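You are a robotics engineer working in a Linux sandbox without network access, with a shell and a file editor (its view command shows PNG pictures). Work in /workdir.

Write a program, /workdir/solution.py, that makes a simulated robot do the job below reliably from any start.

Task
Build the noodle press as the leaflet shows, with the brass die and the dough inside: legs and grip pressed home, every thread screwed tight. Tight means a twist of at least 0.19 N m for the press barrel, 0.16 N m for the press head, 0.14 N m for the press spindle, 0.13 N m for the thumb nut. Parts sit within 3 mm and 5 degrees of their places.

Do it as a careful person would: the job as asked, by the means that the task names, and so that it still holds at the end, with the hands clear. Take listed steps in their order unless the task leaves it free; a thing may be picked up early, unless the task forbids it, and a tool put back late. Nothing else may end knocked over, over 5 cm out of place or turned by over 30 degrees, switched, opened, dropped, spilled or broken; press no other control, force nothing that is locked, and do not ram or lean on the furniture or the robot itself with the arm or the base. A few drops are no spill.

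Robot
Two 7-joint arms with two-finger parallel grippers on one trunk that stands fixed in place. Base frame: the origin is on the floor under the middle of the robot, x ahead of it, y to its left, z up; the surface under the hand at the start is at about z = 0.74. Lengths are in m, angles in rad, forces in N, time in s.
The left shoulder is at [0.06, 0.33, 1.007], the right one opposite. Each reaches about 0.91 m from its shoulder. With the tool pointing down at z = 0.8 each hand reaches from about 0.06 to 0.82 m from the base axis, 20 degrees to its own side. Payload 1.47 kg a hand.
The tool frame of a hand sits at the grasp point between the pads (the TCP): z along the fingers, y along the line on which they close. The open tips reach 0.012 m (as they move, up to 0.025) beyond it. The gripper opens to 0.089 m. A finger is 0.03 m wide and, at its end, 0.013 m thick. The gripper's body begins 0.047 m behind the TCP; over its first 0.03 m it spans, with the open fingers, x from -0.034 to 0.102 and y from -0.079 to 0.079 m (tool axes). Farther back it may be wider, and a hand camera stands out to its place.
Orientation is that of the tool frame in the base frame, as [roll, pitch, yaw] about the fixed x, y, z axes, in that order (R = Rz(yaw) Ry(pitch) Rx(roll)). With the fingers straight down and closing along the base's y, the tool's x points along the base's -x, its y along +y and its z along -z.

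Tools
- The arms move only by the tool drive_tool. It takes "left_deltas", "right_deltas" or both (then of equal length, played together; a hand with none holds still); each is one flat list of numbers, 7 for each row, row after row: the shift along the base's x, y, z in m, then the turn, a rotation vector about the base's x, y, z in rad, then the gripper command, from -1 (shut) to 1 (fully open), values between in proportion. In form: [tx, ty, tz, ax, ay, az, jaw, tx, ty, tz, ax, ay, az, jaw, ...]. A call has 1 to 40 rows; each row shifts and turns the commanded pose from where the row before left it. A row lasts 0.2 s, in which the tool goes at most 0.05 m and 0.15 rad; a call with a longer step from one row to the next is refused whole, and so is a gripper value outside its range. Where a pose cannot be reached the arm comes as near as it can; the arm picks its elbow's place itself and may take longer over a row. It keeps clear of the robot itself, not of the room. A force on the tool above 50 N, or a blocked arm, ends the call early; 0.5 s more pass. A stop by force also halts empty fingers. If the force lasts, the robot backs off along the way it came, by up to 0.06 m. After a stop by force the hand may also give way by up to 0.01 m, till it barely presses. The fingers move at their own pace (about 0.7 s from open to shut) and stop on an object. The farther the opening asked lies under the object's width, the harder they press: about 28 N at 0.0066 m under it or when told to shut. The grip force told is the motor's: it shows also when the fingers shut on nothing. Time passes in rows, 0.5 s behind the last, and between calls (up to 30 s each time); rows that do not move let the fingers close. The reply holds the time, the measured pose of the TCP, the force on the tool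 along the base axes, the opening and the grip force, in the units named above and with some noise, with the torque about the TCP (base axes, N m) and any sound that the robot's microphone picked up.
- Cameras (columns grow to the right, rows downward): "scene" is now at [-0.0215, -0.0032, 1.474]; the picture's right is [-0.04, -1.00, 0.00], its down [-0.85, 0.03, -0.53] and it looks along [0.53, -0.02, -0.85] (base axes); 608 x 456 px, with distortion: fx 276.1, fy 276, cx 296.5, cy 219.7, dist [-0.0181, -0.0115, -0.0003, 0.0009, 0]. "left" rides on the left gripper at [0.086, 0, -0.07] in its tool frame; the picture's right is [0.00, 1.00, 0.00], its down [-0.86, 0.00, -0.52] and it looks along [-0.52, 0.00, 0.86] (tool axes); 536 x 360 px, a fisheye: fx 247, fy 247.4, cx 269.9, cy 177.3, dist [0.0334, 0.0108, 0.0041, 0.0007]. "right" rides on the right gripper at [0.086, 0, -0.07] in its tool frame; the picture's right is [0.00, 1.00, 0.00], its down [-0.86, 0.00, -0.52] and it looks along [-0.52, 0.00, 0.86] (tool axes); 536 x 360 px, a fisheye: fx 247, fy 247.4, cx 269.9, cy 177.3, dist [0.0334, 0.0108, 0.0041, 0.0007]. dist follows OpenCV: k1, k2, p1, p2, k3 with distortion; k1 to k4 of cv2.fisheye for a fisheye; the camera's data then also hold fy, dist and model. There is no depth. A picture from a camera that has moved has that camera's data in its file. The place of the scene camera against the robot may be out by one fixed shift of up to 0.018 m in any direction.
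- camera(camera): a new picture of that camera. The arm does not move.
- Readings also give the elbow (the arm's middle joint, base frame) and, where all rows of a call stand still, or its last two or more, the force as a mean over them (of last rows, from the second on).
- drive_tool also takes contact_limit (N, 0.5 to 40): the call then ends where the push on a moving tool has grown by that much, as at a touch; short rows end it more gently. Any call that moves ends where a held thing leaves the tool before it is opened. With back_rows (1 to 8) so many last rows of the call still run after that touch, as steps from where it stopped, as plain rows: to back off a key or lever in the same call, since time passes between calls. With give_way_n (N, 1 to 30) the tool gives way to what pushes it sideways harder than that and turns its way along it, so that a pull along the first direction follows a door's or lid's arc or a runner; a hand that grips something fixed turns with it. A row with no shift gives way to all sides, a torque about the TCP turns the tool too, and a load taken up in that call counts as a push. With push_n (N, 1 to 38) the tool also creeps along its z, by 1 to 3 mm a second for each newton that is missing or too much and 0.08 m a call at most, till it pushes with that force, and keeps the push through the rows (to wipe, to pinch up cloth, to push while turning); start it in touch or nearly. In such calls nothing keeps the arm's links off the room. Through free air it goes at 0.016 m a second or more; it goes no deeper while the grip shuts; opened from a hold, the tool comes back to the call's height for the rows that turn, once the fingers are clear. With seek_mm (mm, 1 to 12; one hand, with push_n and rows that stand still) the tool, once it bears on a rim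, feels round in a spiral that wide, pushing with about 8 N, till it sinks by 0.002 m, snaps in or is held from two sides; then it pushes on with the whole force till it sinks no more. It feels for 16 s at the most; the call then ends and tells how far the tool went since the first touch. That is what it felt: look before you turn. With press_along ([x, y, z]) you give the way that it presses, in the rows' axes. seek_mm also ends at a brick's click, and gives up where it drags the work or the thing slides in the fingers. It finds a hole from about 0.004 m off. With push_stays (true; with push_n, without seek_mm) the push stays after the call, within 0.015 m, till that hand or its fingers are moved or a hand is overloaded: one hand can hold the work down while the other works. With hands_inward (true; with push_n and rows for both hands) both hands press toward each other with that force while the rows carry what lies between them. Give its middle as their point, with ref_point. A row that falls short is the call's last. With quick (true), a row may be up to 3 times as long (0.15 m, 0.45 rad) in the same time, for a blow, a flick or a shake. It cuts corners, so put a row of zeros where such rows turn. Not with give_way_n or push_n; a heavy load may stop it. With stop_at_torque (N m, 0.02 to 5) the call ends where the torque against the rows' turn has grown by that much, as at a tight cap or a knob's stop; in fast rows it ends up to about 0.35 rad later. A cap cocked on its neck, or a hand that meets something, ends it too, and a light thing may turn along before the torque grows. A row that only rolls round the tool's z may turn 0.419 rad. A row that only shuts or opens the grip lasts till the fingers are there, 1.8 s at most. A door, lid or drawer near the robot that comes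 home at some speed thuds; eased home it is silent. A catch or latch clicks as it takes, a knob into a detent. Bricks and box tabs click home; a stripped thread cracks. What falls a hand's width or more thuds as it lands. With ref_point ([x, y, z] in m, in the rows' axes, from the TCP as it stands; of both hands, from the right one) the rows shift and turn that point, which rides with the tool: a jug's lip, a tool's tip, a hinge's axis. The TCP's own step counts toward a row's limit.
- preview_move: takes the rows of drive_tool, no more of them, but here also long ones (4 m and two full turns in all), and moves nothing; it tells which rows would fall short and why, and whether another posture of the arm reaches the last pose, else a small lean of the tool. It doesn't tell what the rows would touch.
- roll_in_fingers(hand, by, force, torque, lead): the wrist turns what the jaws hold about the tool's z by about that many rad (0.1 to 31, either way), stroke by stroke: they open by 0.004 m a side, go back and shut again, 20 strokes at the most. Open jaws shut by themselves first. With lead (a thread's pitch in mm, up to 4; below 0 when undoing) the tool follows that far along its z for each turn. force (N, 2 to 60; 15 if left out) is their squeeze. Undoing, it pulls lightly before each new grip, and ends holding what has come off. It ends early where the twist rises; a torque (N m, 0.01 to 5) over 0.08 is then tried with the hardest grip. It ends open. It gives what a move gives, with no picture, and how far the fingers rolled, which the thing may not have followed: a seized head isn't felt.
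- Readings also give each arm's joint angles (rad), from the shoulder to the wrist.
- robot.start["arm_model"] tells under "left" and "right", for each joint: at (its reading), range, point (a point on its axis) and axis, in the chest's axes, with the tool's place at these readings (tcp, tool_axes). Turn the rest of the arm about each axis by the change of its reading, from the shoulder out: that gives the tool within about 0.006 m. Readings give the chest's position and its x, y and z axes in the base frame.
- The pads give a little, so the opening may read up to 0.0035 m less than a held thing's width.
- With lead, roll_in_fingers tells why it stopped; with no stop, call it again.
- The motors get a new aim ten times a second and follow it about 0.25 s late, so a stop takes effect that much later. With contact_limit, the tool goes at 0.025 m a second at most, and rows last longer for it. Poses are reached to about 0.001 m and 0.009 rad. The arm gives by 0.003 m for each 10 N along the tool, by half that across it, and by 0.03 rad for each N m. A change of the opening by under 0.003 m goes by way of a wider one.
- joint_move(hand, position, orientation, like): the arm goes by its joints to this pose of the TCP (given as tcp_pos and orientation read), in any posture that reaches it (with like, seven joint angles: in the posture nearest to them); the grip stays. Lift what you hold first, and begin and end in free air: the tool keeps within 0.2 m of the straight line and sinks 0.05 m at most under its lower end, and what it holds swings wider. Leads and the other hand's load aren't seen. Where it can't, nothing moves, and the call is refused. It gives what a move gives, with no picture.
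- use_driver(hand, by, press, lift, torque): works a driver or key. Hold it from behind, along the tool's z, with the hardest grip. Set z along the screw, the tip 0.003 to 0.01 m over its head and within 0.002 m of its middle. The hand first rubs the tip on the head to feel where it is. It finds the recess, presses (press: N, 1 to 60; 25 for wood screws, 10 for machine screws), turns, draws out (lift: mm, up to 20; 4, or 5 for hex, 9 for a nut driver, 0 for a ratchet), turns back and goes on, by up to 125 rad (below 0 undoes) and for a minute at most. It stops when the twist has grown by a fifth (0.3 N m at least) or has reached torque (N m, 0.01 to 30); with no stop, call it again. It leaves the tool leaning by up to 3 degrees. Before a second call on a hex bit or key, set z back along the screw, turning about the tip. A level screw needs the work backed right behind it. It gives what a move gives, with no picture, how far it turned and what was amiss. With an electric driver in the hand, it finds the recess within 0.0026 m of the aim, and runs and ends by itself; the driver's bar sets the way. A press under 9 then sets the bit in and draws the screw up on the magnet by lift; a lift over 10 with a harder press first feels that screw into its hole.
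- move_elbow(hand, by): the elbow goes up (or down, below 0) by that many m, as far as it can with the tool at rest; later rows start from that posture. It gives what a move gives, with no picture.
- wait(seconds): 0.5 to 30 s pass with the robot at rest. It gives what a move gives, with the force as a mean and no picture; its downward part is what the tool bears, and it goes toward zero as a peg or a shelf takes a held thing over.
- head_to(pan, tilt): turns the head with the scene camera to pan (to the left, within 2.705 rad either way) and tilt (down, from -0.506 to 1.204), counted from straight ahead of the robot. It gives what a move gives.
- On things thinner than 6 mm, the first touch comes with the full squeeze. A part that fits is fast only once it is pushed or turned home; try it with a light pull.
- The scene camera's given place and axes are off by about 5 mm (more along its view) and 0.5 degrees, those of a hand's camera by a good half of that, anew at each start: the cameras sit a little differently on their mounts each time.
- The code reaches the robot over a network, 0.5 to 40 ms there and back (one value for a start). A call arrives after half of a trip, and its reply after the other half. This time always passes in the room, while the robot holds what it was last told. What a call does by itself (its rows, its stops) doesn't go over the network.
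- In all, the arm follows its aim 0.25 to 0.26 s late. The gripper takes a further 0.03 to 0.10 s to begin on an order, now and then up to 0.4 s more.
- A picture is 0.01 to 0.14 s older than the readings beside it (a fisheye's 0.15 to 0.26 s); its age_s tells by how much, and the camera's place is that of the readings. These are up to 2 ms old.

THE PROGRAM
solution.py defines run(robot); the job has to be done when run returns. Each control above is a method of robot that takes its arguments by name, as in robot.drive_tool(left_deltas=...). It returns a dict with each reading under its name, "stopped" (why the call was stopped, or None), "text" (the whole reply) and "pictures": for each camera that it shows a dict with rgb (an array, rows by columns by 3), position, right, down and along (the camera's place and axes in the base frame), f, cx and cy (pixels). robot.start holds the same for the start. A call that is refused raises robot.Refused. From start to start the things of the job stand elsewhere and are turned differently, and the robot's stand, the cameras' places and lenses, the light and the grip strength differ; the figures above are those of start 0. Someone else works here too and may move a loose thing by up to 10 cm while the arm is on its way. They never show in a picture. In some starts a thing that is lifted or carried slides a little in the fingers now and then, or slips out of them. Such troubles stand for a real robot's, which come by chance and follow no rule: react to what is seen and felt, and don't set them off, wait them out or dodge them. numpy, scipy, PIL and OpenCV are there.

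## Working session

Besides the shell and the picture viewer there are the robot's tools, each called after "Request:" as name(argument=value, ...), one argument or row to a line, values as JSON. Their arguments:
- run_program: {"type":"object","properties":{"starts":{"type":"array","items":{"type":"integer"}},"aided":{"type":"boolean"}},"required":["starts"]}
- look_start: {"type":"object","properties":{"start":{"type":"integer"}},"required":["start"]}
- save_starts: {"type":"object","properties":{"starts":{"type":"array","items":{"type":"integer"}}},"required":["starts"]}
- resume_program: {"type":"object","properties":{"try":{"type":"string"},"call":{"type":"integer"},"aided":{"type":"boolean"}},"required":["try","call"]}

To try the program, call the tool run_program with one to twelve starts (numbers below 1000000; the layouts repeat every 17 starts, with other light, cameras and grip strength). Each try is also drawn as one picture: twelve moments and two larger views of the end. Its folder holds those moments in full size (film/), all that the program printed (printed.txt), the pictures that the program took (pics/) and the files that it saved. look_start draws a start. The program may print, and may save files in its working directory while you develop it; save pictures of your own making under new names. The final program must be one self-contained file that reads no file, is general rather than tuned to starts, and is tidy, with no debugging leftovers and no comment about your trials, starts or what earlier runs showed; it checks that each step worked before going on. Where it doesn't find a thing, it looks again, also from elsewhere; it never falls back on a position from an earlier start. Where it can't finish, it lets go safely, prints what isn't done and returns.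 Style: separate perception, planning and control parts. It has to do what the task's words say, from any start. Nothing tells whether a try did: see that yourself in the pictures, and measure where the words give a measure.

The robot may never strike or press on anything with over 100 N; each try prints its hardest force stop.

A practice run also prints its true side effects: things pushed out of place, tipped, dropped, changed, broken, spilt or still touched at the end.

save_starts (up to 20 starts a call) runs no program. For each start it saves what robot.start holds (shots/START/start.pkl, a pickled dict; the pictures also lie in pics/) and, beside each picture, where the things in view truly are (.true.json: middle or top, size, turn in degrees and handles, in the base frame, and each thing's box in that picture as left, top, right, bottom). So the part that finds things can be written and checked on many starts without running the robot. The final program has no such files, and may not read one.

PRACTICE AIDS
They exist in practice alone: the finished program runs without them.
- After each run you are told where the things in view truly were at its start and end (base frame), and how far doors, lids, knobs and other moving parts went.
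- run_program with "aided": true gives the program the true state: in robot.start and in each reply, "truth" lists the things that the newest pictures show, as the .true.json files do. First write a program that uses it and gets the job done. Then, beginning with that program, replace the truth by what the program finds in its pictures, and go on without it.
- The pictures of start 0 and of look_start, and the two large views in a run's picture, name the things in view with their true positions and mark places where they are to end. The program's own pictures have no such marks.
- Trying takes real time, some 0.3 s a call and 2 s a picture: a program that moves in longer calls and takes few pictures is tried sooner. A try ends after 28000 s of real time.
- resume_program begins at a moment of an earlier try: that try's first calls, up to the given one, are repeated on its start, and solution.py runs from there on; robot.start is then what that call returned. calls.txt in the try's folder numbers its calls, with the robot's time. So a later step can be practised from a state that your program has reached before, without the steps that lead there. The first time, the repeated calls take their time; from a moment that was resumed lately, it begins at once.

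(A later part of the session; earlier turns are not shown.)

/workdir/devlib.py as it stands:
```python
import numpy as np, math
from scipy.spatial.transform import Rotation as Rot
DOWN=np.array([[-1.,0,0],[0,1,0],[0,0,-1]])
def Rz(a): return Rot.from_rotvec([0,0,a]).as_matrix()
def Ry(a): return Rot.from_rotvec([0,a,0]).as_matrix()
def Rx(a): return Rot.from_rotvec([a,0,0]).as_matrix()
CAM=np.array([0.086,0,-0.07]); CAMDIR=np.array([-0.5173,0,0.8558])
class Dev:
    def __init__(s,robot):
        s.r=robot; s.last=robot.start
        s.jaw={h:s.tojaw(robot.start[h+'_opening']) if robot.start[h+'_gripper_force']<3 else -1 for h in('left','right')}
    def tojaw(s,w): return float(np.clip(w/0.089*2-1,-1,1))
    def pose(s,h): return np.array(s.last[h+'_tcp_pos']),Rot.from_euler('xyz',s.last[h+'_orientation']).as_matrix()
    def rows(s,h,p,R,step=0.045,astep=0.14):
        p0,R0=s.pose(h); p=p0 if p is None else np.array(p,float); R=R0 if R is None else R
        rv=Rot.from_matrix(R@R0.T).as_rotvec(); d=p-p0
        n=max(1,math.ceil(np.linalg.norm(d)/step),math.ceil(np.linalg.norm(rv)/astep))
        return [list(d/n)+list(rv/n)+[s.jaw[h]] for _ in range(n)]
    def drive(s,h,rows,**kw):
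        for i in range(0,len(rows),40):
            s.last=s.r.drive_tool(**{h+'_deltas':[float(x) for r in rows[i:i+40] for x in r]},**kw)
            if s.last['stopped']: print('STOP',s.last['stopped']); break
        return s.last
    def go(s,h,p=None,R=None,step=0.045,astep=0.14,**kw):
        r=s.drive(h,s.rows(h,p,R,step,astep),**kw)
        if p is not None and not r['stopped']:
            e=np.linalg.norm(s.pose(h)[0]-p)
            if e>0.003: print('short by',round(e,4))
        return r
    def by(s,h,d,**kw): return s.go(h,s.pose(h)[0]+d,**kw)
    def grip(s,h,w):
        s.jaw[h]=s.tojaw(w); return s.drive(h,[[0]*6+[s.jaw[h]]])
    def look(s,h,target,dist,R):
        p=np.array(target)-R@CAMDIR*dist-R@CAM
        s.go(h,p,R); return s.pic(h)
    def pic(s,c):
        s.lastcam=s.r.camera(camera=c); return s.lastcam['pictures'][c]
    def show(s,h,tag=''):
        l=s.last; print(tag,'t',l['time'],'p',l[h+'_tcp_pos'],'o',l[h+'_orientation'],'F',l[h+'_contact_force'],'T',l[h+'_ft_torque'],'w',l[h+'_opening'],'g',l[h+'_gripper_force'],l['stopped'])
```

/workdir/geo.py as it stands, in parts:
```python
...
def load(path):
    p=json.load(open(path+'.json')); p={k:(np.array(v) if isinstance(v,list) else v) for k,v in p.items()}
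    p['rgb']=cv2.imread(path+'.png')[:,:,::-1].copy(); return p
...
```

View /workdir/m1.png

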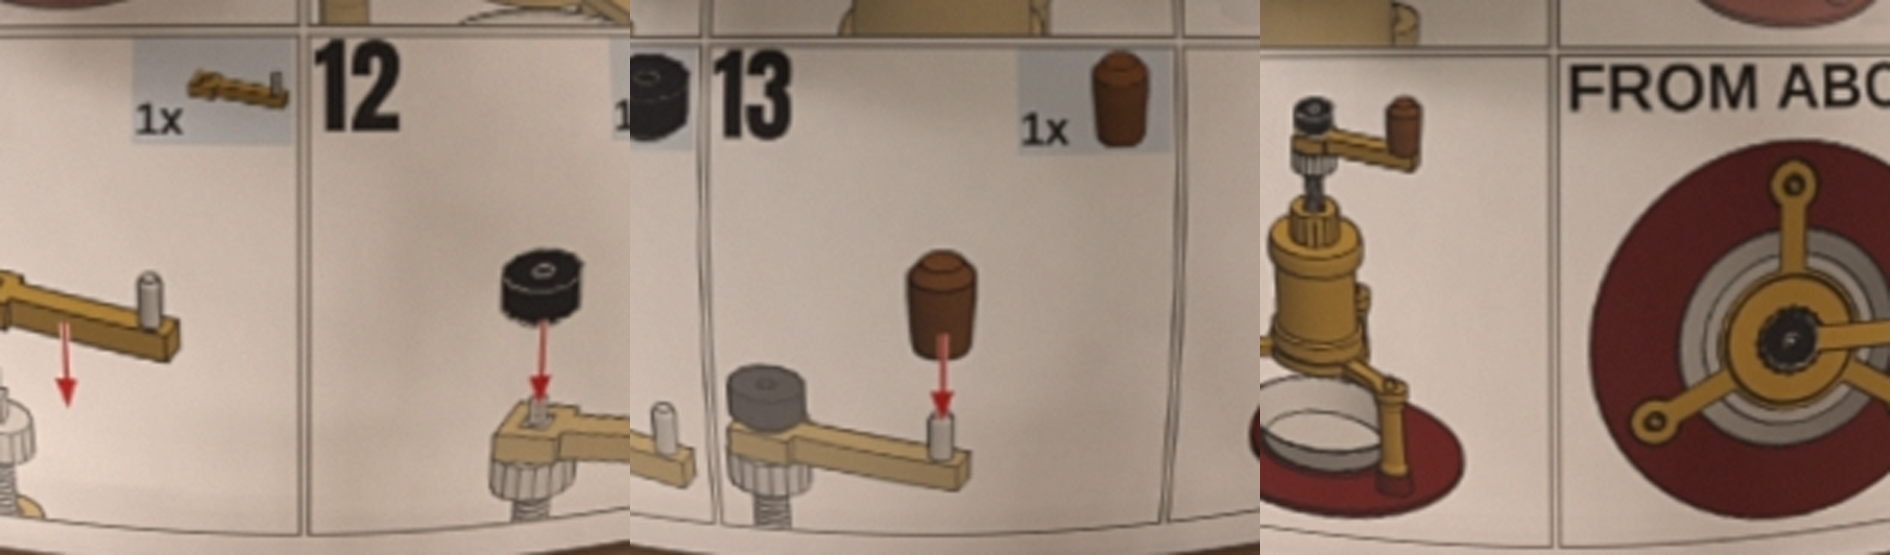

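```bash
cd /workdir; cut -c1-330 runs/006_start0/printed.txt; python3 -c "
from geo import *
import glob
fs=sorted(glob.glob('runs/006_start0/pics/*.png'))[3:]
ims=[cv2.imread(f)[::-1,::-1] for f in fs]
cv2.imwrite('m1.png',np.vstack([np.hstack([x[:200] for x in ims[i*3+1:i*3+4]]) for i in range(2)]))
"
```

```text
[{'name': 'press base', 'centre': [0.43, -0.03, 0.763], 'size': [0.184, 0.184, 0.026], 'yaw': -90.0, 'tilt': 0, 'foot_top_z': [0.75, 0.776]}, {'name': 'noodle dish', 'centre': [0.312, 0.286, 0.763], 'size': [0.106, 0.103, 0.026], 'yaw': -1.0, 'tilt': 0, 'foot_top_z': [0.75, 0.776]}, {'name': 'three-armed collar', 'centre': [0.46
 t 1.2 p [0.4741, -0.1122, 1.0213] o [-3.138, 0.0, 3.14] F [0.2, -0.4, -0.3] T [0.05, 0.03, -0.03] w 0.0888 g 0.0 None
 t 3.1 p [0.4737, -0.2473, 1.0196] o [-3.142, 0.0, -3.141] F [0.5, 0.3, -0.6] T [-0.02, 0.0, 0.0] w 0.0888 g 0.1 None
 t 4.2 p [0.4745, -0.1109, 1.0208] o [-3.138, 0.0, 3.14] F [0.3, -0.3, -0.2] T [0.01, 0.02, -0.01] w 0.0888 g 0.1 None
 t 5.3 p [0.4731, -0.2493, 1.0186] o [3.138, 0.0, -3.14] F [-0.1, -0.8, 0.5] T [0.01, -0.02, -0.03] w 0.0888 g 0.1 None
 t 7.2 p [0.4729, -0.2512, 1.0186] o [-3.142, 0.0, 3.142] F [0.2, 0.0, 0.4] T [0.01, 0.03, 0.02] w 0.0888 g 0.0 None
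 t 9.1 p [0.4714, -0.1154, 1.0197] o [-3.142, 0.0, 3.142] F [-0.6, -0.3, 0.3] T [0.0, -0.01, -0.03] w 0.0888 g 0.1 None
 t 10.6 p [0.4715, -0.1143, 1.0196] o [-3.142, 0.0, 3.142] F [0.4, -0.9, -0.7] T [0.05, 0.02, 0.0] w 0.0888 g 0.1 None
 t 11.3 p [0.4715, -0.1144, 1.0196] o [-3.142, 0.0, 3.142] F [-0.3, 0.1, 0.3] T [0.01, 0.01, 0.01] w 0.0888 g 0.0 None
 t 12.0 p [0.4715, -0.1144, 1.0196] o [-3.142, 0.0, 3.142] F [0.6, -0.1, 1.4] T [0.0, 0.0, -0.04] w 0.0888 g 0.0 None
 t 12.8 p [0.4715, -0.1144, 1.0196] o [-3.142, 0.0, 3.142] F [0.0, 0.0, 0.1] T [-0.01, -0.02, 0.0] w 0.0888 g 0.1 None
dict_keys(['stopped', 'text', 'time', 'left_tcp_pos', 'left_orientation', 'left_contact_force', 'left_mean force', 'left_ft_torque', 'left_opening', 'left_gripper_force', 'left_joint angles', 'left_elbow', 'right_tcp_pos', 'right_orientation', 'right_contact_force', 'right_mean force', 'right_ft_torque', 'right_opening', 'right_
[{'name': 'press base', 'centre': [0.43, -0.03, 0.763], 'size': [0.184, 0.184, 0.026], 'yaw': -90.0, 'tilt': 0, 'foot_top_z': [0.75, 0.776]}, {'name': 'noodle dish', 'centre': [0.312, 0.286, 0.763], 'size': [0.106, 0.103, 0.026], 'yaw': -1.0, 'tilt': 0, 'foot_top_z': [0.75, 0.776]}, {'name': 'three-armed collar', 'centre': [0.46
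0.07 t 13.7 p [0.4715, -0.1144, 1.0196] o [-3.142, 0.0, 3.142] F [-0.1, -0.4, 0.7] T [0.01, -0.01, 0.02] w 0.0698 g 0.0 None
0.05 t 14.7 p [0.4715, -0.1144, 1.0196] o [-3.142, 0.0, 3.142] F [-0.6, -0.1, 0.1] T [0.02, 0.0, -0.03] w 0.0499 g 0.1 None
0.03 t 15.6 p [0.4715, -0.1144, 1.0196] o [-3.142, 0.0, 3.142] F [-0.4, -0.2, 0.5] T [0.0, 0.0, -0.01] w 0.03 g 0.0 None
0.02 t 16.6 p [0.4715, -0.1144, 1.0196] o [-3.142, 0.0, 3.142] F [-0.3, -0.2, 0.1] T [-0.02, 0.01, -0.01] w 0.0202 g 0.0 None
0.01 t 17.6 p [0.4715, -0.1144, 1.0196] o [-3.142, 0.0, 3.142] F [-0.1, -0.1, 0.2] T [-0.01, 0.02, -0.02] w 0.0096 g 0.0 None
0.0 t 18.5 p [0.4715, -0.1144, 1.0196] o [-3.142, 0.0, 3.142] F [0.9, -0.3, 0.3] T [0.02, -0.01, 0.02] w 0.0 g 22.8 None
 t 20.1 p [0.4715, -0.1144, 1.0196] o [-3.142, 0.0, 3.142] F [0.1, -0.3, -0.4] T [0.01, -0.01, 0.0] w 0.0 g 22.6 None
{'stopped': None, 'text': 'right hand would fall short: row 1 (row 1: joint 7 at its end (1 is at the shoulder); short by 0.001 m and 1.658 rad; another posture of the arm reaches the last pose)', 'right hand would fall short': 'row 1 (row 1: joint 7 at its end (1 is at the shoulder); short by 0.001 m and 1.658 rad; another post
{'stopped': None, 'text': 'every row is in reach', 'every row is in reach': '', 'truth': [{'name': 'press base', 'centre': [0.43, -0.03, 0.763], 'size': [0.184, 0.184, 0.026], 'yaw': -90.0, 'tilt': 0, 'foot_top_z': [0.75, 0.776]}, {'name': 'noodle dish', 'centre': [0.312, 0.286, 0.763], 'size': [0.106, 0.103, 0.026], 'yaw': -1.0
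{'stopped': None, 'text': 'right hand would fall short: row 1 (row 1: the arm is stretched; short by 0.278 m and 0.0 rad; no clear posture reaches the last pose from here)', 'right hand would fall short': 'row 1 (row 1: the arm is stretched; short by 0.278 m and 0.0 rad; no clear posture reaches the last pose from here)', 'truth
```

View /workdir/m1.png

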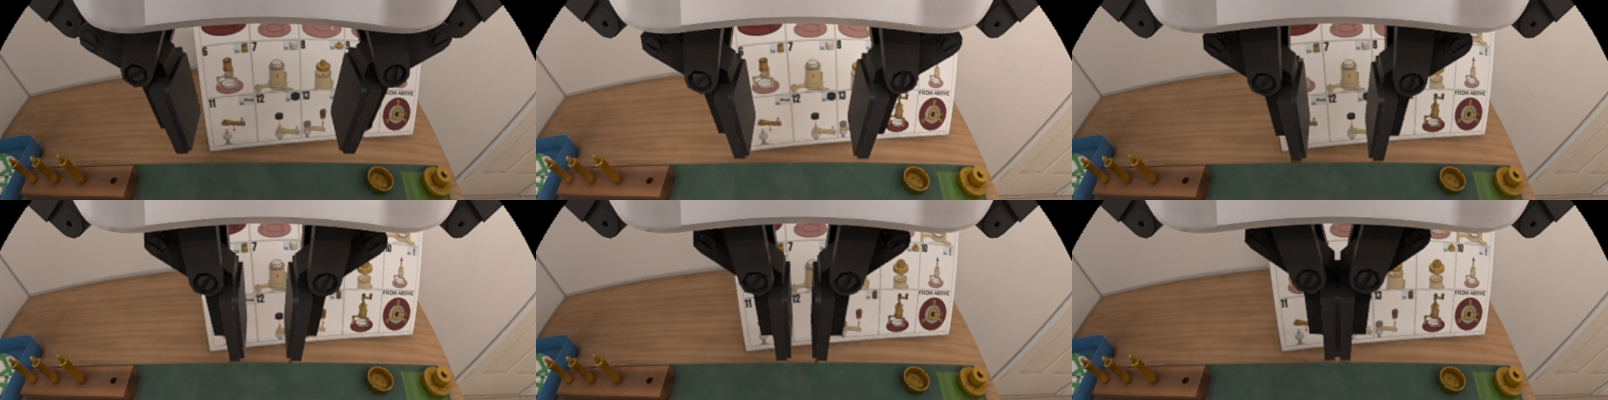

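```bash
cd /workdir; python3 - <<'E'
s=open('devlib.py').read()
s=s.replace("""        n=max(1,math.ceil(np.linalg.norm(d)/step),math.ceil(np.linalg.norm(rv)/astep))
        return [list(d/n)+list(rv/n)+[s.jaw[h]] for _ in range(n)]""","""        m=max(np.linalg.norm(d)/step,np.linalg.norm(rv)/astep,1e-9)
        n=max(2,math.ceil(m)+3) if m>0.3 else 2
        w=np.ones(n)
        if n>3: w[0]=0.4; w[-2]=0.55; w[-1]=0.15
        w/=w.sum()
        return [list(d*k)+list(rv*k)+[s.jaw[h]] for k in w]+[[0]*6+[s.jaw[h]]]""")
s=s.replace("e>0.003: print(","e>0.002: log(").replace("print('STOP'","log('STOP'").replace("l=s.last; print(","l=s.last; log(")
s=s.replace("class Dev:","""def log(*a):
    with open('log.txt','a') as f: print(*a,file=f)
class Dev:
    def touch(s,h,d,limit=3,step=0.004):
        d=np.array(d,float); n=max(1,math.ceil(np.linalg.norm(d)/step))
        return s.drive(h,[list(d/n)+[0,0,0,s.jaw[h]]]*n,contact_limit=limit)
    def true(s,name):
        return [t for t in s.last['truth'] if t['name']==name]
    def st(s,*names):
        for n in names:
            for t in s.true(n): log('   TRUE',n,t['centre'],t['yaw'],t['tilt'],t['foot_top_z'])
    def text(s,h=None):
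        log('   TXT',' | '.join(l for l in s.last['text'].split('\\n') if not l.startswith(('time','left_','right_','chest','head pan'))), s.last.get(str(h)+'_mean force'))""")
open('devlib.py','w').write(s)
E
cat > solution.py <<'E'
import sys,os,time
sys.path.insert(0,'/workdir')
from devlib import *
def run(robot):
    d=Dev(robot)
    d.go('right',[0.58,-0.15,0.80],DOWN)
    for w in (0.089,0.07,0.055,0.04,0.025,0.012,0.0):
        d.grip('right',w); d.go('right',[0.58,-0.15,0.782],DOWN); d.touch('right',[0,0,-0.03],2,0.002); d.show('right',w); d.text()
        d.by('right',[0,0,0.015])
    d.go('right',[0.5,-0.15,0.95],DOWN)
    S=np.array([0.42,-0.12,1.0])
    RL=Rz(-np.pi/2)@Ry(-1.027)@DOWN
    d.go('left',[0.42,0.2,1.05],RL)
    d.go('right',S,DOWN)
    d.look('left',S+[0,0,-0.035],0.19,RL); d.show('left')
    d.go('right',S,Rz(-np.pi/2)@DOWN)
    for w in (0.089,0.05,0.02,0):
        d.grip('right',w); d.pic('left'); d.show('right',w)
    d.go('right',S,DOWN)
    T=[('brass die',0.047,0.768-0.012),('press head',0.03,0.785-0.012),('rice dough',0.039,0.775),('piston',0.015,0.778-0.01),('press barrel',0.056,0.825-0.015),('wooden grip',0.022,0.773-0.014),('thumb nut',0.026,0.766-0.008),('press spindle',0.028,0.815)]
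    tr={t['name']:t for t in robot.start['truth']}
    for n,w,tip in T:
        c=tr[n]['centre']; z=tip+0.024
        d.grip('right',min(0.089,w+0.025))
        d.go('right',[c[0],c[1],0.9],DOWN); d.go('right',[c[0],c[1],z],DOWN); d.grip('right',0); d.show('right',n); d.pic('right')
        d.go('right',[c[0],c[1],0.9],DOWN)
        dz=max(0,z-0.75-0.05)
        d.go('right',S+[0,0,dz],DOWN); d.go('right',S+[0,0,dz],Rz(-np.pi/2)@DOWN); d.pic('left'); d.show('right',n); d.st(n); d.pic('right')
        d.go('right',S+[0,-0.04-dz,-0.02],Rx(1.0)@Rz(-np.pi/2)@DOWN); d.pic('left'); d.show('right',n)
        d.go('right',S+[0,0,dz],Rz(-np.pi/2)@DOWN);d.go('right',S+[0,0,dz],DOWN)
        d.go('right',[c[0],c[1],0.9],DOWN); d.go('right',[c[0],c[1],z],DOWN); d.grip('right',min(0.089,w+0.025)); d.go('right',[c[0],c[1],0.9],DOWN)
E
```

```text
(no output)
```

Request:
run_program(
  starts=[0],
  aided=true,
)

```text
start 0: the program ran to its end; ended at 321 s after 188 calls; force stops 0; side effects: pressed on window with the arm or base; picture: runs/007_start0/film.png
truly, at the start (base frame, m): press base middle [0.43, -0.03, 0.763], turned -90.0 degrees; noodle dish middle [0.312, 0.286, 0.763], turned -1.0 degrees; three-armed collar middle [0.463, 0.157, 0.758], turned 93.0 degrees; brass die middle [0.591, -0.306, 0.759], turned -39.0 degrees; rice dough middle [0.495, -0.4, 0.77], turned -112.0 degrees; piston middle [0.375, -0.45, 0.764], turned -5.0 degrees; crank middle [0.279, -0.14, 0.763], turned 146.0 degrees; press leg middle [0.58, 0.35, 0.81], turned -90.0 degrees; press leg middle [0.58, 0.28, 0.81], turned -90.0 degrees; press leg middle [0.58, 0.21, 0.81], turned -90.0 degrees; press barrel middle [0.344, -0.327, 0.787], turned -111.0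 degrees; press head middle [0.589, -0.43, 0.767], turned -44.0 degrees; press spindle middle [0.302, 0.076, 0.796], turned 145.0 degrees; thumb nut middle [0.508, -0.228, 0.758], turned -71.0 degrees; wooden grip middle [0.269, -0.346, 0.757], turned 94.0 degrees; steel die middle [0.425, -0.185, 0.759], turned -90.0 degrees
truly, at the end (base frame, m): press base middle [0.43, -0.03, 0.763], turned -90.0 degrees; noodle dish middle [0.312, 0.286, 0.763], turned -1.0 degrees; three-armed collar middle [0.463, 0.157, 0.758], turned 94.0 degrees; brass die middle [0.592, -0.307, 0.759], turned -36.0 degrees; rice dough middle [0.482, -0.335, 0.77], turned -112.0 degrees; piston middle [0.377, -0.451, 0.764], turned -7.0 degrees; crank middle [0.279, -0.14, 0.763], turned 145.0 degrees; press leg middle [0.58, 0.35, 0.81], turned -90.0 degrees; press leg middle [0.58, 0.28, 0.81], turned -90.0 degrees; press leg middle [0.58, 0.21, 0.81], turned -90.0 degrees; press barrel middle [0.362, -0.248, 0.787], turned -111.0 degrees; press head middle [0.59, -0.43, 0.767], turned -37.0 degrees; press spindle middle [0.304, 0.076, 0.796], turned 144.0 degrees; thumb nut middle [0.509, -0.227, 0.758], turned -69.0 degrees; wooden grip middle [0.269, -0.346, 0.757], turned 94.0 degrees; green board middle [0.46, -0.03, 0.745], turned -90.0 degrees
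```

```bash
cd /workdir; cat runs/007*/log.txt | cut -c1-260
```

```text
STOP stopped in row 12 (right hand): the force on the tool changed by as much as was asked; the commanded pose now lies on the row's line, as far along as the tool got
0.089 t 7.8 p [0.5803, -0.1489, 0.7622] o [3.142, 0.0, 3.141] F [0.2, 0.5, 0.1] T [0.0, -0.02, -0.02] w 0.0888 g 0.1 stopped in row 12 (right hand): the force on the tool changed by as much as was asked; the commanded pose now lies on the row's line, as far al
   TXT right joints allow a turn about the tool's z of: [6.283, -0.873] | stopped in row 12 (right hand): the force on the tool changed by as much as was asked; the commanded pose now lies on the row's line, as far along as the tool got None
STOP stopped in row 9 (right hand): the force on the tool changed by as much as was asked; the commanded pose now lies on the row's line, as far along as the tool got
0.07 t 13.7 p [0.5804, -0.1497, 0.7687] o [3.142, 0.0, 3.141] F [0.5, -1.2, -0.2] T [-0.01, -0.03, -0.02] w 0.0702 g 0.9 stopped in row 9 (right hand): the force on the tool changed by as much as was asked; the commanded pose now lies on the row's line, as far
   TXT right joints allow a turn about the tool's z of: [6.283, -0.873] | stopped in row 9 (right hand): the force on the tool changed by as much as was asked; the commanded pose now lies on the row's line, as far along as the tool got None
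STOP stopped in row 7 (right hand): the force on the tool changed by as much as was asked; the commanded pose now lies on the row's line, as far along as the tool got
0.055 t 19.2 p [0.5807, -0.1516, 0.7722] o [3.142, 0.0, 3.141] F [0.5, -0.5, 0.3] T [-0.01, 0.0, 0.02] w 0.0548 g 0.0 stopped in row 7 (right hand): the force on the tool changed by as much as was asked; the commanded pose now lies on the row's line, as far al
   TXT right joints allow a turn about the tool's z of: [6.283, -0.873] | stopped in row 7 (right hand): the force on the tool changed by as much as was asked; the commanded pose now lies on the row's line, as far along as the tool got None
STOP stopped in row 6 (right hand): the force on the tool changed by as much as was asked; the commanded pose now lies on the row's line, as far along as the tool got
0.04 t 24.4 p [0.581, -0.15, 0.7741] o [3.142, 0.0, 3.141] F [0.4, 0.4, 0.6] T [-0.01, 0.0, -0.02] w 0.0404 g 0.1 stopped in row 6 (right hand): the force on the tool changed by as much as was asked; the commanded pose now lies on the row's line, as far along 
   TXT right joints allow a turn about the tool's z of: [6.283, -0.873] | stopped in row 6 (right hand): the force on the tool changed by as much as was asked; the commanded pose now lies on the row's line, as far along as the tool got None
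STOP stopped in row 5 (right hand): the force on the tool changed by as much as was asked; the commanded pose now lies on the row's line, as far along as the tool got
0.025 t 29.6 p [0.5808, -0.1489, 0.7753] o [3.142, 0.0, 3.141] F [0.0, -1.0, -0.2] T [-0.01, 0.01, 0.01] w 0.0248 g 0.1 stopped in row 5 (right hand): the force on the tool changed by as much as was asked; the commanded pose now lies on the row's line, as far 
   TXT right joints allow a turn about the tool's z of: [6.283, -0.873] | stopped in row 5 (right hand): the force on the tool changed by as much as was asked; the commanded pose now lies on the row's line, as far along as the tool got None
STOP stopped in row 5 (right hand): the force on the tool changed by as much as was asked; the commanded pose now lies on the row's line, as far along as the tool got
0.012 t 34.8 p [0.5808, -0.1502, 0.7751] o [3.142, 0.0, 3.141] F [0.0, 0.3, 0.2] T [-0.03, 0.0, -0.03] w 0.0119 g 0.0 stopped in row 5 (right hand): the force on the tool changed by as much as was asked; the commanded pose now lies on the row's line, as far al
   TXT right joints allow a turn about the tool's z of: [6.283, -0.873] | stopped in row 5 (right hand): the force on the tool changed by as much as was asked; the commanded pose now lies on the row's line, as far along as the tool got None
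STOP stopped in row 6 (right hand): the force on the tool changed by as much as was asked; the commanded pose now lies on the row's line, as far along as the tool got
0.0 t 40.1 p [0.579, -0.1501, 0.7744] o [3.142, 0.0, 3.141] F [1.1, 0.0, -0.1] T [0.02, -0.01, 0.0] w 0.0 g 21.4 stopped in row 6 (right hand): the force on the tool changed by as much as was asked; the commanded pose now lies on the row's line, as far along a
   TXT right joints allow a turn about the tool's z of: [6.283, -0.873] | stopped in row 6 (right hand): the force on the tool changed by as much as was asked; the commanded pose now lies on the row's line, as far along as the tool got None
short by 0.0021
STOP stopped in row 9 (left hand): the arm was blocked (forearm on something outside); the commanded pose is now the measured one
STOP stopped in row 3 (left hand): the arm was blocked (forearm on something outside); the commanded pose is now the measured one
 t 50.9 p [0.4278, 0.1585, 1.06] o [-2.943, 0.485, 2.449] F [0.1, -0.1, 0.0] T [0.0, 0.0, 0.0] w 0.0887 g 0.1 stopped in row 3 (left hand): the arm was blocked (forearm on something outside); the commanded pose is now the measured one
0.089 t 56.0 p [0.4216, -0.1204, 0.9993] o [-3.141, 0.002, 1.567] F [0.9, -0.6, 0.4] T [-0.01, 0.0, -0.03] w 0.0887 g 0.1 None
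0.05 t 57.2 p [0.4216, -0.1207, 0.9993] o [-3.141, 0.0, 1.567] F [0.4, -0.7, 0.0] T [-0.03, 0.01, -0.01] w 0.0495 g 0.0 None
0.02 t 58.3 p [0.4217, -0.1201, 0.9992] o [-3.141, 0.0, 1.567] F [-0.7, 0.1, -0.8] T [0.01, -0.02, -0.01] w 0.02 g 0.0 None
0 t 59.5 p [0.4207, -0.12, 0.9993] o [-3.141, 0.0, 1.567] F [-0.4, -0.5, -0.1] T [0.04, -0.01, -0.01] w 0.0 g 22.6 None
brass die t 70.9 p [0.5913, -0.305, 0.7792] o [3.14, 0.004, 3.138] F [-1.0, 0.6, 0.5] T [0.03, 0.0, -0.04] w 0.047 g 27.7 None
brass die t 79.3 p [0.42, -0.1198, 0.9987] o [-3.135, 0.002, 1.572] F [-0.3, 0.0, -1.2] T [0.0, 0.0, -0.02] w 0.047 g 27.7 None
   TRUE brass die [0.42, -0.12, 0.979] -128.0 0 [0.969, 0.988]
brass die t 82.3 p [0.4202, -0.1596, 0.979] o [3.133, -1.0, 1.574] F [0.1, -0.1, -1.7] T [-0.01, 0.0, -0.02] w 0.047 g 27.7 None
short by 0.002
short by 0.0021
press head t 102.6 p [0.588, -0.4301, 0.7977] o [-3.141, 0.004, -3.14] F [0.7, -1.5, -0.8] T [0.0, 0.01, -0.05] w 0.0317 g 28.0 None
press head t 111.7 p [0.4213, -0.1197, 0.9988] o [-3.14, 0.005, 1.574] F [-0.1, -0.1, -2.2] T [-0.05, 0.0, 0.0] w 0.0317 g 27.7 None
   TRUE press head [0.421, -0.121, 0.969] -134.0 0 [0.951, 0.986]
press head t 114.7 p [0.4197, -0.1596, 0.98] o [3.138, -1.0, 1.572] F [-0.3, -0.6, -3.4] T [-0.07, -0.01, 0.03] w 0.0317 g 28.0 None
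short by 0.0021
short by 0.002
rice dough t 135.9 p [0.4934, -0.4, 0.7978] o [-3.14, -0.003, -3.136] F [-0.8, -0.4, 1.2] T [-0.03, 0.01, -0.01] w 0.0381 g 28.1 None
STOP stopped in row 8 (right hand): the held thing left the tool; the commanded pose is now the measured one
short by 0.0053
rice dough t 143.7 p [0.4212, -0.1251, 0.9992] o [3.141, 0.004, 1.555] F [0.7, -0.8, 0.3] T [0.0, -0.02, -0.01] w 0.0 g 21.1 None
   TRUE rice dough [0.482, -0.335, 0.77] -112.0 0 [0.75, 0.79]
rice dough t 146.6 p [0.4203, -0.1595, 0.9799] o [3.132, -0.998, 1.579] F [-0.1, 0.3, 1.1] T [-0.01, -0.01, 0.0] w 0.0 g 20.9 None
short by 0.0025
piston t 167.2 p [0.3742, -0.4504, 0.7918] o [3.14, 0.005, 3.135] F [-0.1, -1.7, 0.8] T [0.0, -0.07, -0.01] w 0.0161 g 28.3 None
piston t 175.8 p [0.4202, -0.121, 0.9994] o [3.142, -0.002, 1.573] F [0.3, 1.0, -1.7] T [0.02, -0.04, 0.03] w 0.0161 g 28.0 None
   TRUE piston [0.42, -0.121, 0.972] -95.0 0 [0.958, 0.986]
piston t 178.8 p [0.4204, -0.1597, 0.9798] o [-3.14, -0.996, 1.564] F [0.2, 0.2, -1.8] T [-0.04, -0.01, -0.03] w 0.0161 g 27.4 None
short by 0.0022
press barrel t 200.1 p [0.345, -0.3268, 0.8345] o [-3.139, 0.0, 3.138] F [0.5, 0.4, -0.7] T [0.06, 0.04, -0.02] w 0.0547 g 27.3 None
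STOP stopped in row 8 (right hand): the held thing left the tool; the commanded pose is now the measured one
short by 0.0027
press barrel t 207.6 p [0.4207, -0.1224, 1.033] o [-3.14, 0.002, 1.567] F [0.0, 0.4, -0.1] T [-0.01, 0.02, -0.05] w 0.0 g 20.5 None
   TRUE press barrel [0.361, -0.28, 0.787] -110.0 0 [0.75, 0.825]
press barrel t 210.6 p [0.4199, -0.1951, 0.981] o [3.136, -1.0, 1.574] F [0.3, -0.5, 0.4] T [0.0, 0.02, 0.01] w 0.0 g 20.0 None
short by 0.0291
wooden grip t 230.5 p [0.2702, -0.3464, 0.8119] o [3.141, 0.0, 3.14] F [-0.1, 1.1, 0.2] T [-0.01, -0.01, -0.02] w 0.0 g 23.3 None
short by 0.0026
short by 0.002
wooden grip t 238.7 p [0.4211, -0.1213, 1.0011] o [-3.141, 0.0, 1.576] F [-0.3, 0.1, -0.2] T [-0.01, 0.01, 0.02] w 0.0 g 22.6 None
   TRUE wooden grip [0.269, -0.346, 0.757] 94.0 0 [0.74, 0.773]
wooden grip t 241.7 p [0.42, -0.1594, 0.9787] o [3.141, -1.002, 1.574] F [-0.4, 0.6, 0.7] T [-0.04, -0.04, 0.01] w 0.0 g 22.5 None
short by 0.0151
short by 0.0152
thumb nut t 264.2 p [0.507, -0.228, 0.7823] o [-3.14, 0.004, 3.137] F [0.3, -0.4, 0.0] T [-0.04, -0.01, 0.0] w 0.0242 g 28.1 None
thumb nut t 272.1 p [0.42, -0.1195, 0.9999] o [-3.14, 0.0, 1.569] F [-0.4, 0.4, 0.0] T [0.02, 0.0, 0.03] w 0.0242 g 28.6 None
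   TRUE thumb nut [0.42, -0.121, 0.976] -159.0 0 [0.968, 0.984]
thumb nut t 275.1 p [0.4203, -0.1609, 0.9792] o [-3.138, -1.002, 1.564] F [1.1, -0.1, -0.1] T [-0.01, 0.02, 0.04] w 0.0242 g 28.4 None
press spindle t 296.1 p [0.3018, 0.076, 0.8385] o [3.135, -0.002, 3.14] F [0.0, 0.9, 0.6] T [0.02, -0.03, -0.02] w 0.028 g 28.3 None
press spindle t 304.1 p [0.4185, -0.12, 1.0393] o [-3.138, -0.003, 1.572] F [-0.3, -0.6, -1.2] T [0.0, 0.02, -0.03] w 0.028 g 28.0 None
   TRUE press spindle [0.418, -0.12, 0.997] 55.0 1 [0.95, 1.044]
press spindle t 307.1 p [0.4205, -0.1992, 0.9803] o [3.141, -0.996, 1.569] F [-0.3, 0.0, -2.2] T [-0.05, 0.01, -0.05] w 0.028 g 28.1 None
short by 0.0024
short by 0.002
```

```bash
cd /workdir; cat runs/007*/calls.txt | sed -n '85,100p'; ls -la --time-style=full-iso runs/007*/pics | awk '{print $7,$9}' | sed -n '4,200p' | grep png | cut -c1-8,19- | tr '\n' ' '
```

```text
85 135.9 s camera
86 137.8 s drive_tool
87 139.9 s drive_tool
88 143.7 s drive_tool
89 143.7 s camera
90 143.7 s camera
91 146.6 s drive_tool
92 146.7 s camera
93 149.6 s drive_tool
94 153.3 s drive_tool
95 156.1 s drive_tool
96 158.0 s drive_tool
97 159.3 s drive_tool
98 161.2 s drive_tool
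99 162.2 s drive_tool
100 164.1 s drive_tool
00:00:00 000_left.png 00:00:00 000_right.png 00:00:00 000_scene.png 00:00:00 042_left.png 00:00:00 046_left.png 00:00:00 048_left.png 00:00:00 050_left.png 00:00:00 052_left.png 00:00:00 060_right.png 00:00:00 065_left.png 00:00:00 066_right.png 00:00:00 069_left.png 00:00:00 083_right.png 00:00:00 088_left.png 00:00:00 089_right.png 00:00:00 092_left.png 00:00:00 106_right.png 00:00:00 111_left.png 00:00:00 112_right.png 00:00:00 114_left.png 00:00:00 127_right.png 00:00:00 132_left.png 00:00:00 133_right.png 00:00:00 135_left.png 00:00:00 148_right.png 00:00:00 153_left.png 00:00:00 154_right.png 00:00:00 156_left.png 00:00:00 169_right.png 00:00:00 174_left.png 00:00:00 175_right.png 00:00:00 177_left.png 00:00:00 189_right.png 00:00:00 194_left.png 00:00:00 195_right.png 00:00:00 197_left.png 00:00:00 209_right.png 00:00:00 214_left.png 00:00:00 215_right.png 00:00:00 217_left.png 
```

View /workdir/runs/007_start0/film.png

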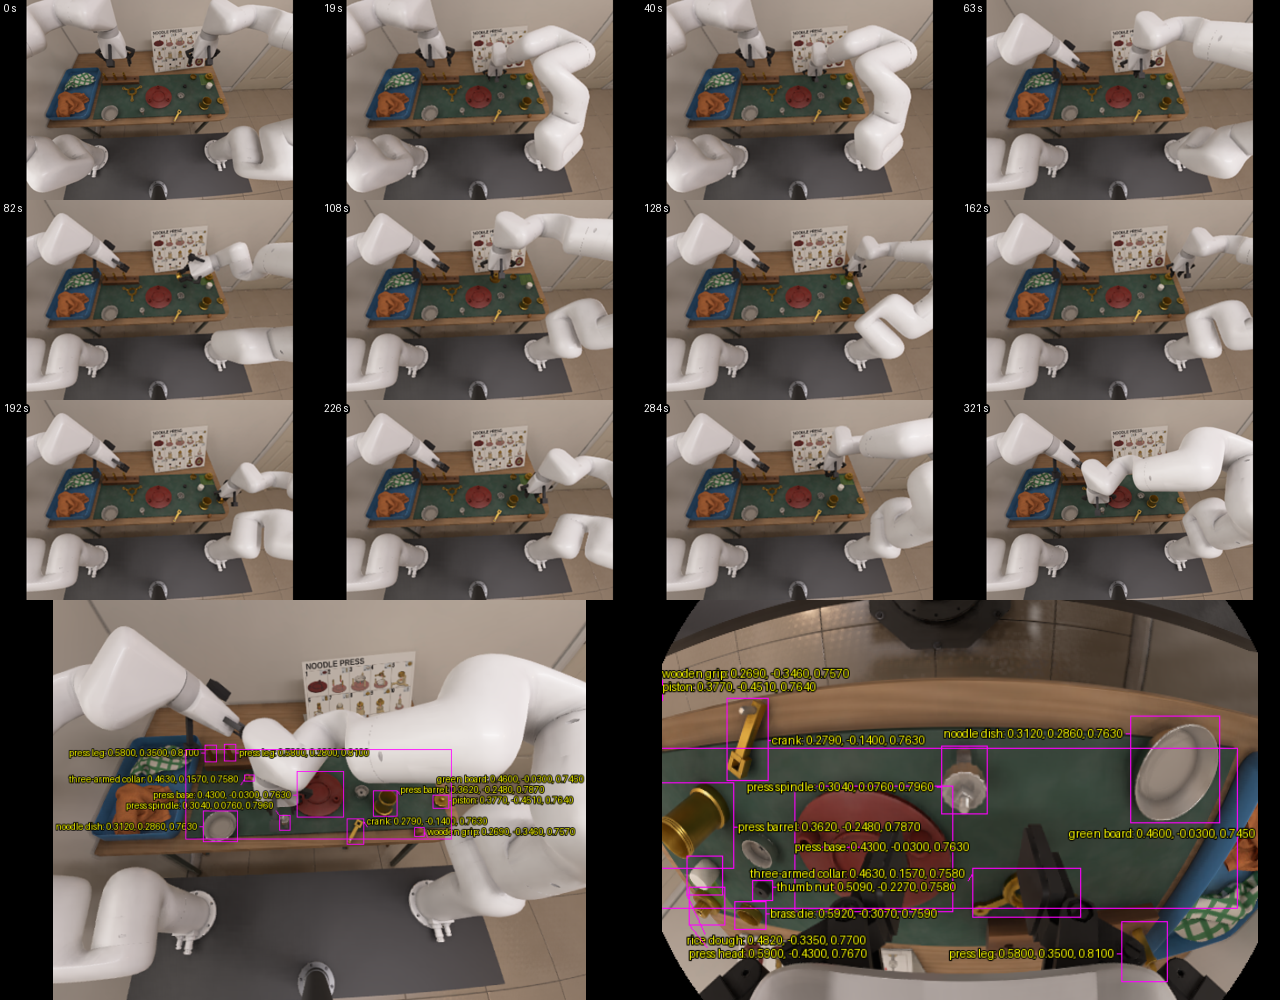

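```bash
cd /workdir; cat > kin.py <<'E'
import numpy as np, pickle
from scipy.spatial.transform import Rotation as Rot
class Kin:
    def __init__(s,start,h):
        m=start['arm_model'][h]; s.at=np.array(m['at']); s.lim=np.array(m['range']); s.pt=np.array(m['point']); s.ax=np.array(m['axis']); s.ax/=np.linalg.norm(s.ax,axis=1)[:,None]
        s.tcp=np.array(m['tcp']); s.R=np.array(m['tool_axes']).T; s.c=np.array(start['chest position']); s.C=np.array(start['chest axes']).T
    def fk(s,q):
        R=s.C.copy(); t=s.c.copy(); P=[];A=[]
        for i in range(7):
            P.append(R@s.pt[i]+t); A.append(R@s.ax[i])
            r=Rot.from_rotvec(s.ax[i]*(q[i]-s.at[i])).as_matrix()
            t=t+R@(s.pt[i]-r@s.pt[i]); R=R@r
        return R@s.tcp+t,R@s.R,np.array(P),np.array(A)
    def ik(s,p,R,q0,fix=(2,)):
        q=np.array(q0,float); free=[i for i in range(7) if i not in fix]
        for _ in range(100):
            t,Rc,P,A=s.fk(q); e=np.r_[p-t,0.3*Rot.from_matrix(R@Rc.T).as_rotvec()]
            if np.abs(e).max()<1e-5: break
            J=np.r_[np.cross(A,t-P).T,0.3*A.T][:,free]
            dq=J.T@np.linalg.solve(J@J.T+1e-4*np.eye(6),e); q[free]+=dq/max(1,np.abs(dq).max()/0.4)
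        return q,np.abs(e).max()
if __name__=='__main__':
    np.set_printoptions(precision=3,suppress=True,linewidth=150)
    st=pickle.load(open('shots/0/start.pkl','rb'))
    from devlib import DOWN,Rz
    for h in('left','right'):
        k=Kin(st,h); t,R,P,A=k.fk(np.zeros(7)); print(h,t,R.ravel()); print(np.c_[P,A])
        for p in ([0.43,0,0.8],[0.43,0,1.05],[0.27,-0.35,0.78],[0.24,-0.1,0.78],[0.7,0.1,0.78],[0.68,0.4,0.85],[0.27,0.38,0.82],[0.5,-0.48,0.8]):
            q,e=k.ik(np.array(p),Rz(np.pi)@DOWN,[0,0.2,0,1.2,0,1.0,0]); print(p,q,round(e,4),k.fk(q)[2][3])
    for s in range(17):
        st=pickle.load(open(f'shots/{s}/start.pkl','rb')); print(s,st['left_tcp_pos'],st['left_joint angles'],st['right_tcp_pos'],st['right_joint angles'],st['head pan, tilt'])
E
python3 kin.py
```

```text
left [-0.041  0.33   1.889] [-1.  0.  0. -0. -1. -0.  0. -0.  1.]
[[ 0.06   0.33   1.007  0.     0.    -1.   ]
 [ 0.06   0.33   1.007 -0.     1.     0.   ]
 [ 0.06   0.33   1.3   -0.     0.    -1.   ]
 [ 0.113  0.33   1.3   -0.     1.    -0.   ]
 [ 0.035  0.33   1.643 -0.    -0.    -1.   ]
 [ 0.035  0.33   1.643 -0.     1.     0.   ]
 [-0.041  0.33   1.74  -0.     0.    -1.   ]]
[0.43, 0, 0.8] [ 0.729  0.334  0.     2.135 -0.     0.672  0.729] 0.0 [0.169 0.233 1.267]
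[0.43, 0, 1.05] [ 0.729  0.055  0.     1.738 -0.     1.349  0.729] 0.0 [0.111 0.284 1.297]
[0.27, -0.35, 0.78] [ 1.271  1.145  0.     0.8   -0.     1.196  1.271] 0.0 [0.145 0.054 1.08 ]
[0.24, -0.1, 0.78] [ 1.175  0.303  0.     2.258 -0.     0.58   1.175] 0.0 [0.113 0.203 1.271]
[0.7, 0.1, 0.78] [ 0.345  0.954  0.     1.148 -0.     1.039  0.345] 0.0 [0.314 0.239 1.134]
[0.68, 0.4, 0.85] [-0.112  0.634  0.     1.493 -0.     1.014 -0.112] 0.0 [0.275 0.354 1.212]
[0.27, 0.38, 0.82] [-0.234 -0.711  0.     3.098 -0.     0.755 -0.234] 0.0 [-0.087  0.295  1.263]
[0.5, -0.48, 0.8] [ 1.073  1.446  0.     0.227 -0.     1.404  1.073] 0.1631 [0.202 0.069 0.991]
right [-0.041 -0.33   1.889] [-1.  0. -0. -0. -1. -0. -0. -0.  1.]
[[ 0.06  -0.33   1.007  0.     0.     1.   ]
 [ 0.06  -0.33   1.007 -0.     1.     0.   ]
 [ 0.06  -0.33   1.3    0.     0.     1.   ]
 [ 0.113 -0.33   1.3   -0.     1.     0.   ]
 [ 0.035 -0.33   1.643  0.    -0.     1.   ]
 [ 0.035 -0.33   1.643 -0.     1.     0.   ]
 [-0.041 -0.33   1.74  -0.    -0.     1.   ]]
[0.43, 0, 0.8] [ 0.728  0.334  0.     2.135 -0.     0.672  0.729] 0.0 [ 0.169 -0.233  1.267]
[0.43, 0, 1.05] [ 0.728  0.055  0.     1.738 -0.     1.349  0.729] 0.0 [ 0.111 -0.284  1.297]
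[0.27, -0.35, 0.78] [-0.095 -0.523  0.     3.151  0.     0.514 -0.095] 0.0 [-0.04  -0.32   1.287]
[0.24, -0.1, 0.78] [ 0.907 -0.173  0.     2.879  0.     0.435  0.907] 0.0 [ 0.061 -0.329  1.305]
[0.7, 0.1, 0.78] [ 0.592  1.172  0.     0.766 -0.     1.157  0.592] 0.0325 [ 0.301 -0.168  1.072]
[0.68, 0.4, 0.85] [ 0.867  1.288  0.     0.429 -0.     1.251  0.867] 0.1531 [ 0.252 -0.104  1.038]
[0.27, 0.38, 0.82] [ 1.283  1.381  0.     0.258 -0.     1.496  1.284] 0.0203 [ 0.144 -0.044  1.011]
[0.5, -0.48, 0.8] [-0.329  0.253  0.     2.258 -0.     0.631 -0.329] 0.0 [ 0.178 -0.37   1.278]
0 [0.4339, 0.1612, 1.0693] [0.693, -0.241, -0.236, 1.993, -0.058, 1.384, -2.667] [0.4731, -0.2479, 1.0195] [1.349, -0.389, -0.997, 2.08, -0.337, 1.297, -2.66] [-0.04, 1.009]
1 [0.4456, 0.1244, 1.0433] [0.716, -0.145, -0.209, 1.976, -0.031, 1.307, -2.625] [0.4026, -0.2279, 1.0922] [1.36, -0.634, -0.752, 2.056, -0.417, 1.578, -2.431] [0.044, 0.977]
2 [0.4184, 0.3187, 1.0436] [1.059, -0.637, -0.778, 2.197, -0.435, 1.442, -2.693] [0.4948, -0.0112, 1.0908] [0.379, 0.234, 0.304, 1.405, -0.07, 1.511, -2.463] [0.237, 0.991]
3 [0.4258, 0.1811, 1.0136] [0.677, -0.286, -0.258, 2.19, -0.077, 1.229, -2.686] [0.4256, -0.1821, 1.0636] [1.447, -0.483, -0.843, 2.046, -0.36, 1.44, -2.429] [-0.002, 1.004]
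4 [0.3962, 0.2391, 1.0967] [1.051, -0.546, -0.572, 2.077, -0.284, 1.538, -2.583] [0.4494, -0.111, 1.0288] [0.616, -0.108, -0.099, 1.983, -0.01, 1.267, -2.62] [0.04, 0.972]
5 [0.4425, 0.1356, 1.02] [0.716, -0.169, -0.227, 2.065, -0.04, 1.241, -2.637] [0.4904, -0.2117, 0.9954] [1.784, -0.522, -1.29, 2.037, -0.52, 1.302, -2.457] [0.016, 0.909]
6 [0.4025, 0.2282, 1.0536] [0.639, -0.435, -0.283, 2.194, -0.12, 1.368, -2.737] [0.4463, -0.1221, 1.0589] [0.75, -0.143, -0.239, 1.929, -0.035, 1.353, -2.618] [0.206, 0.955]
7 [0.3699, 0.1284, 1.0858] [1.065, -0.401, -0.387, 2.061, -0.15, 1.456, -2.419] [0.413, -0.2087, 1.024] [1.381, -0.585, -0.838, 2.211, -0.433, 1.368, -2.416] [0.084, 1.028]
8 [0.4224, 0.1888, 1.0198] [0.674, -0.311, -0.265, 2.194, -0.086, 1.25, -2.695] [0.3699, -0.1285, 1.0851] [1.052, -0.401, -0.379, 2.065, -0.147, 1.454, -2.424] [0.106, 0.956]
9 [0.4754, 0.4385, 1.0824] [-1.513, -0.394, 1.035, 1.878, 0.339, 1.478, 2.595] [0.5317, -0.0299, 1.0317] [0.182, 0.309, 0.468, 1.497, -0.141, 1.368, -2.484] [0.127, 0.918]
10 [0.4014, 0.2305, 1.049] [1.433, -0.724, -0.829, 2.183, -0.513, 1.506, -2.358] [0.3817, -0.0868, 1.0843] [0.806, -0.257, -0.138, 1.969, -0.035, 1.428, -2.463] [0.03, 0.991]
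11 [0.3846, 0.0742, 1.0647] [0.696, -0.223, -0.024, 1.997, -0.005, 1.368, -2.468] [0.4512, -0.3095, 1.0086] [1.215, -0.562, -0.956, 2.19, -0.466, 1.326, -2.681] [-0.058, 0.991]
12 [0.3942, 0.2426, 1.0802] [1.105, -0.59, -0.618, 2.133, -0.328, 1.511, -2.548] [0.4369, -0.1524, 1.0705] [1.501, -0.37, -0.885, 1.96, -0.288, 1.428, -2.449] [0.01, 0.939]
13 [0.3728, 0.1194, 1.0733] [0.922, -0.36, -0.271, 2.08, -0.096, 1.408, -2.457] [0.4281, -0.1761, 1.0724] [1.457, -0.457, -0.846, 2.007, -0.34, 1.457, -2.435] [-0.129, 0.956]
14 [0.489, 0.427, 1.0877] [-1.388, -0.274, 1.011, 1.831, 0.234, 1.463, 2.721] [0.4494, -0.1113, 1.0416] [0.609, -0.112, -0.093, 1.95, -0.01, 1.304, -2.621] [0.148, 0.99]
15 [0.4487, 0.4575, 1.0224] [-1.176, -0.33, 0.754, 2.117, 0.234, 1.278, 2.623] [0.4587, -0.0617, 1.022] [0.501, 0.007, 0.091, 1.874, 0.0, 1.26, -2.55] [0.075, 1.056]
16 [0.4166, 0.2017, 1.0137] [0.663, -0.346, -0.278, 2.239, -0.098, 1.237, -2.707] [0.4279, -0.1766, 1.0487] [1.463, -0.469, -0.867, 2.075, -0.36, 1.396, -2.424] [0.061, 0.929]
```

```bash
cd /workdir; python3 - <<'E'
s=open('devlib.py').read()
s=s.replace("class Dev:\n","""class Dev:
    def jm(s,h,p,R,q7=None):
        from kin import Kin
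        k=Kin(s.r.start,h); az=np.arctan2(p[1]-k.pt[0][1],p[0]-0.06)*k.ax[0][2]
        best=None
        for g in ((-2,0,2) if q7 is None else (q7,)):
            q,e=k.ik(np.array(p),R,[az,0.2,0,2,0,1.0,g]); q[6]=(q[6]+np.pi)%(2*np.pi)-np.pi
            if best is None or e<best[1]: best=q,e
        s.last=s.r.joint_move(hand=h,position=[float(x) for x in p],orientation=[float(x) for x in Rot.from_matrix(R).as_euler('xyz')],like=[float(x) for x in best[0]])
        log('jm',h,np.round(best[0],2),s.last[h+'_joint angles'],np.round(s.pose(h)[0]-p,4),s.last['time'],s.last['stopped'],round(time.time()-T0,1))
        return s.last
""").replace("import numpy as np, math","import numpy as np, math, time\nT0=time.time()")
s=s.replace("l[h+'_gripper_force'],l['stopped'])","l[h+'_gripper_force'],'q',np.round(l[h+'_joint angles'],1),'rt',round(time.time()-T0))").replace("log('STOP',s.last['stopped'])","log('STOP',s.last['stopped'].split('; the commanded')[0])")
s=s.replace("('time','left_','right_','chest','head pan')","('time','left_','right_','chest','head pan','left joints','right joints','stopped')")
open('devlib.py','w').write(s)
E
cat > solution.py <<'E'
import sys,os,time,json
sys.path.insert(0,'/workdir')
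from devlib import *
def run(robot):
    d=Dev(robot)
    log('wall',time.ctime())
    for pan,tilt in ((0.9,0.6),(1.7,0.6),(-1.0,0.6),(0,0.9)):
        d.last=robot.head_to(pan=pan,tilt=tilt); d.pic('scene')
    d.show('left')
    for h,sg in (('left',1),('right',-1)):
        for p,yaw in (([0.36,0.1*sg,1.03],-sg*np.pi/2),([0.55,0.35*sg,1.05],np.pi),([0.5,0.30*sg,1.03],sg*np.pi/2)):
            try:
                d.jm(h,p,Rz(yaw)@DOWN); d.pic(h); d.show(h)
            except robot.Refused as e: log('refused',e)
    d.pic('scene')
    log('wall',time.ctime())
E
```

```text
(no output)
```

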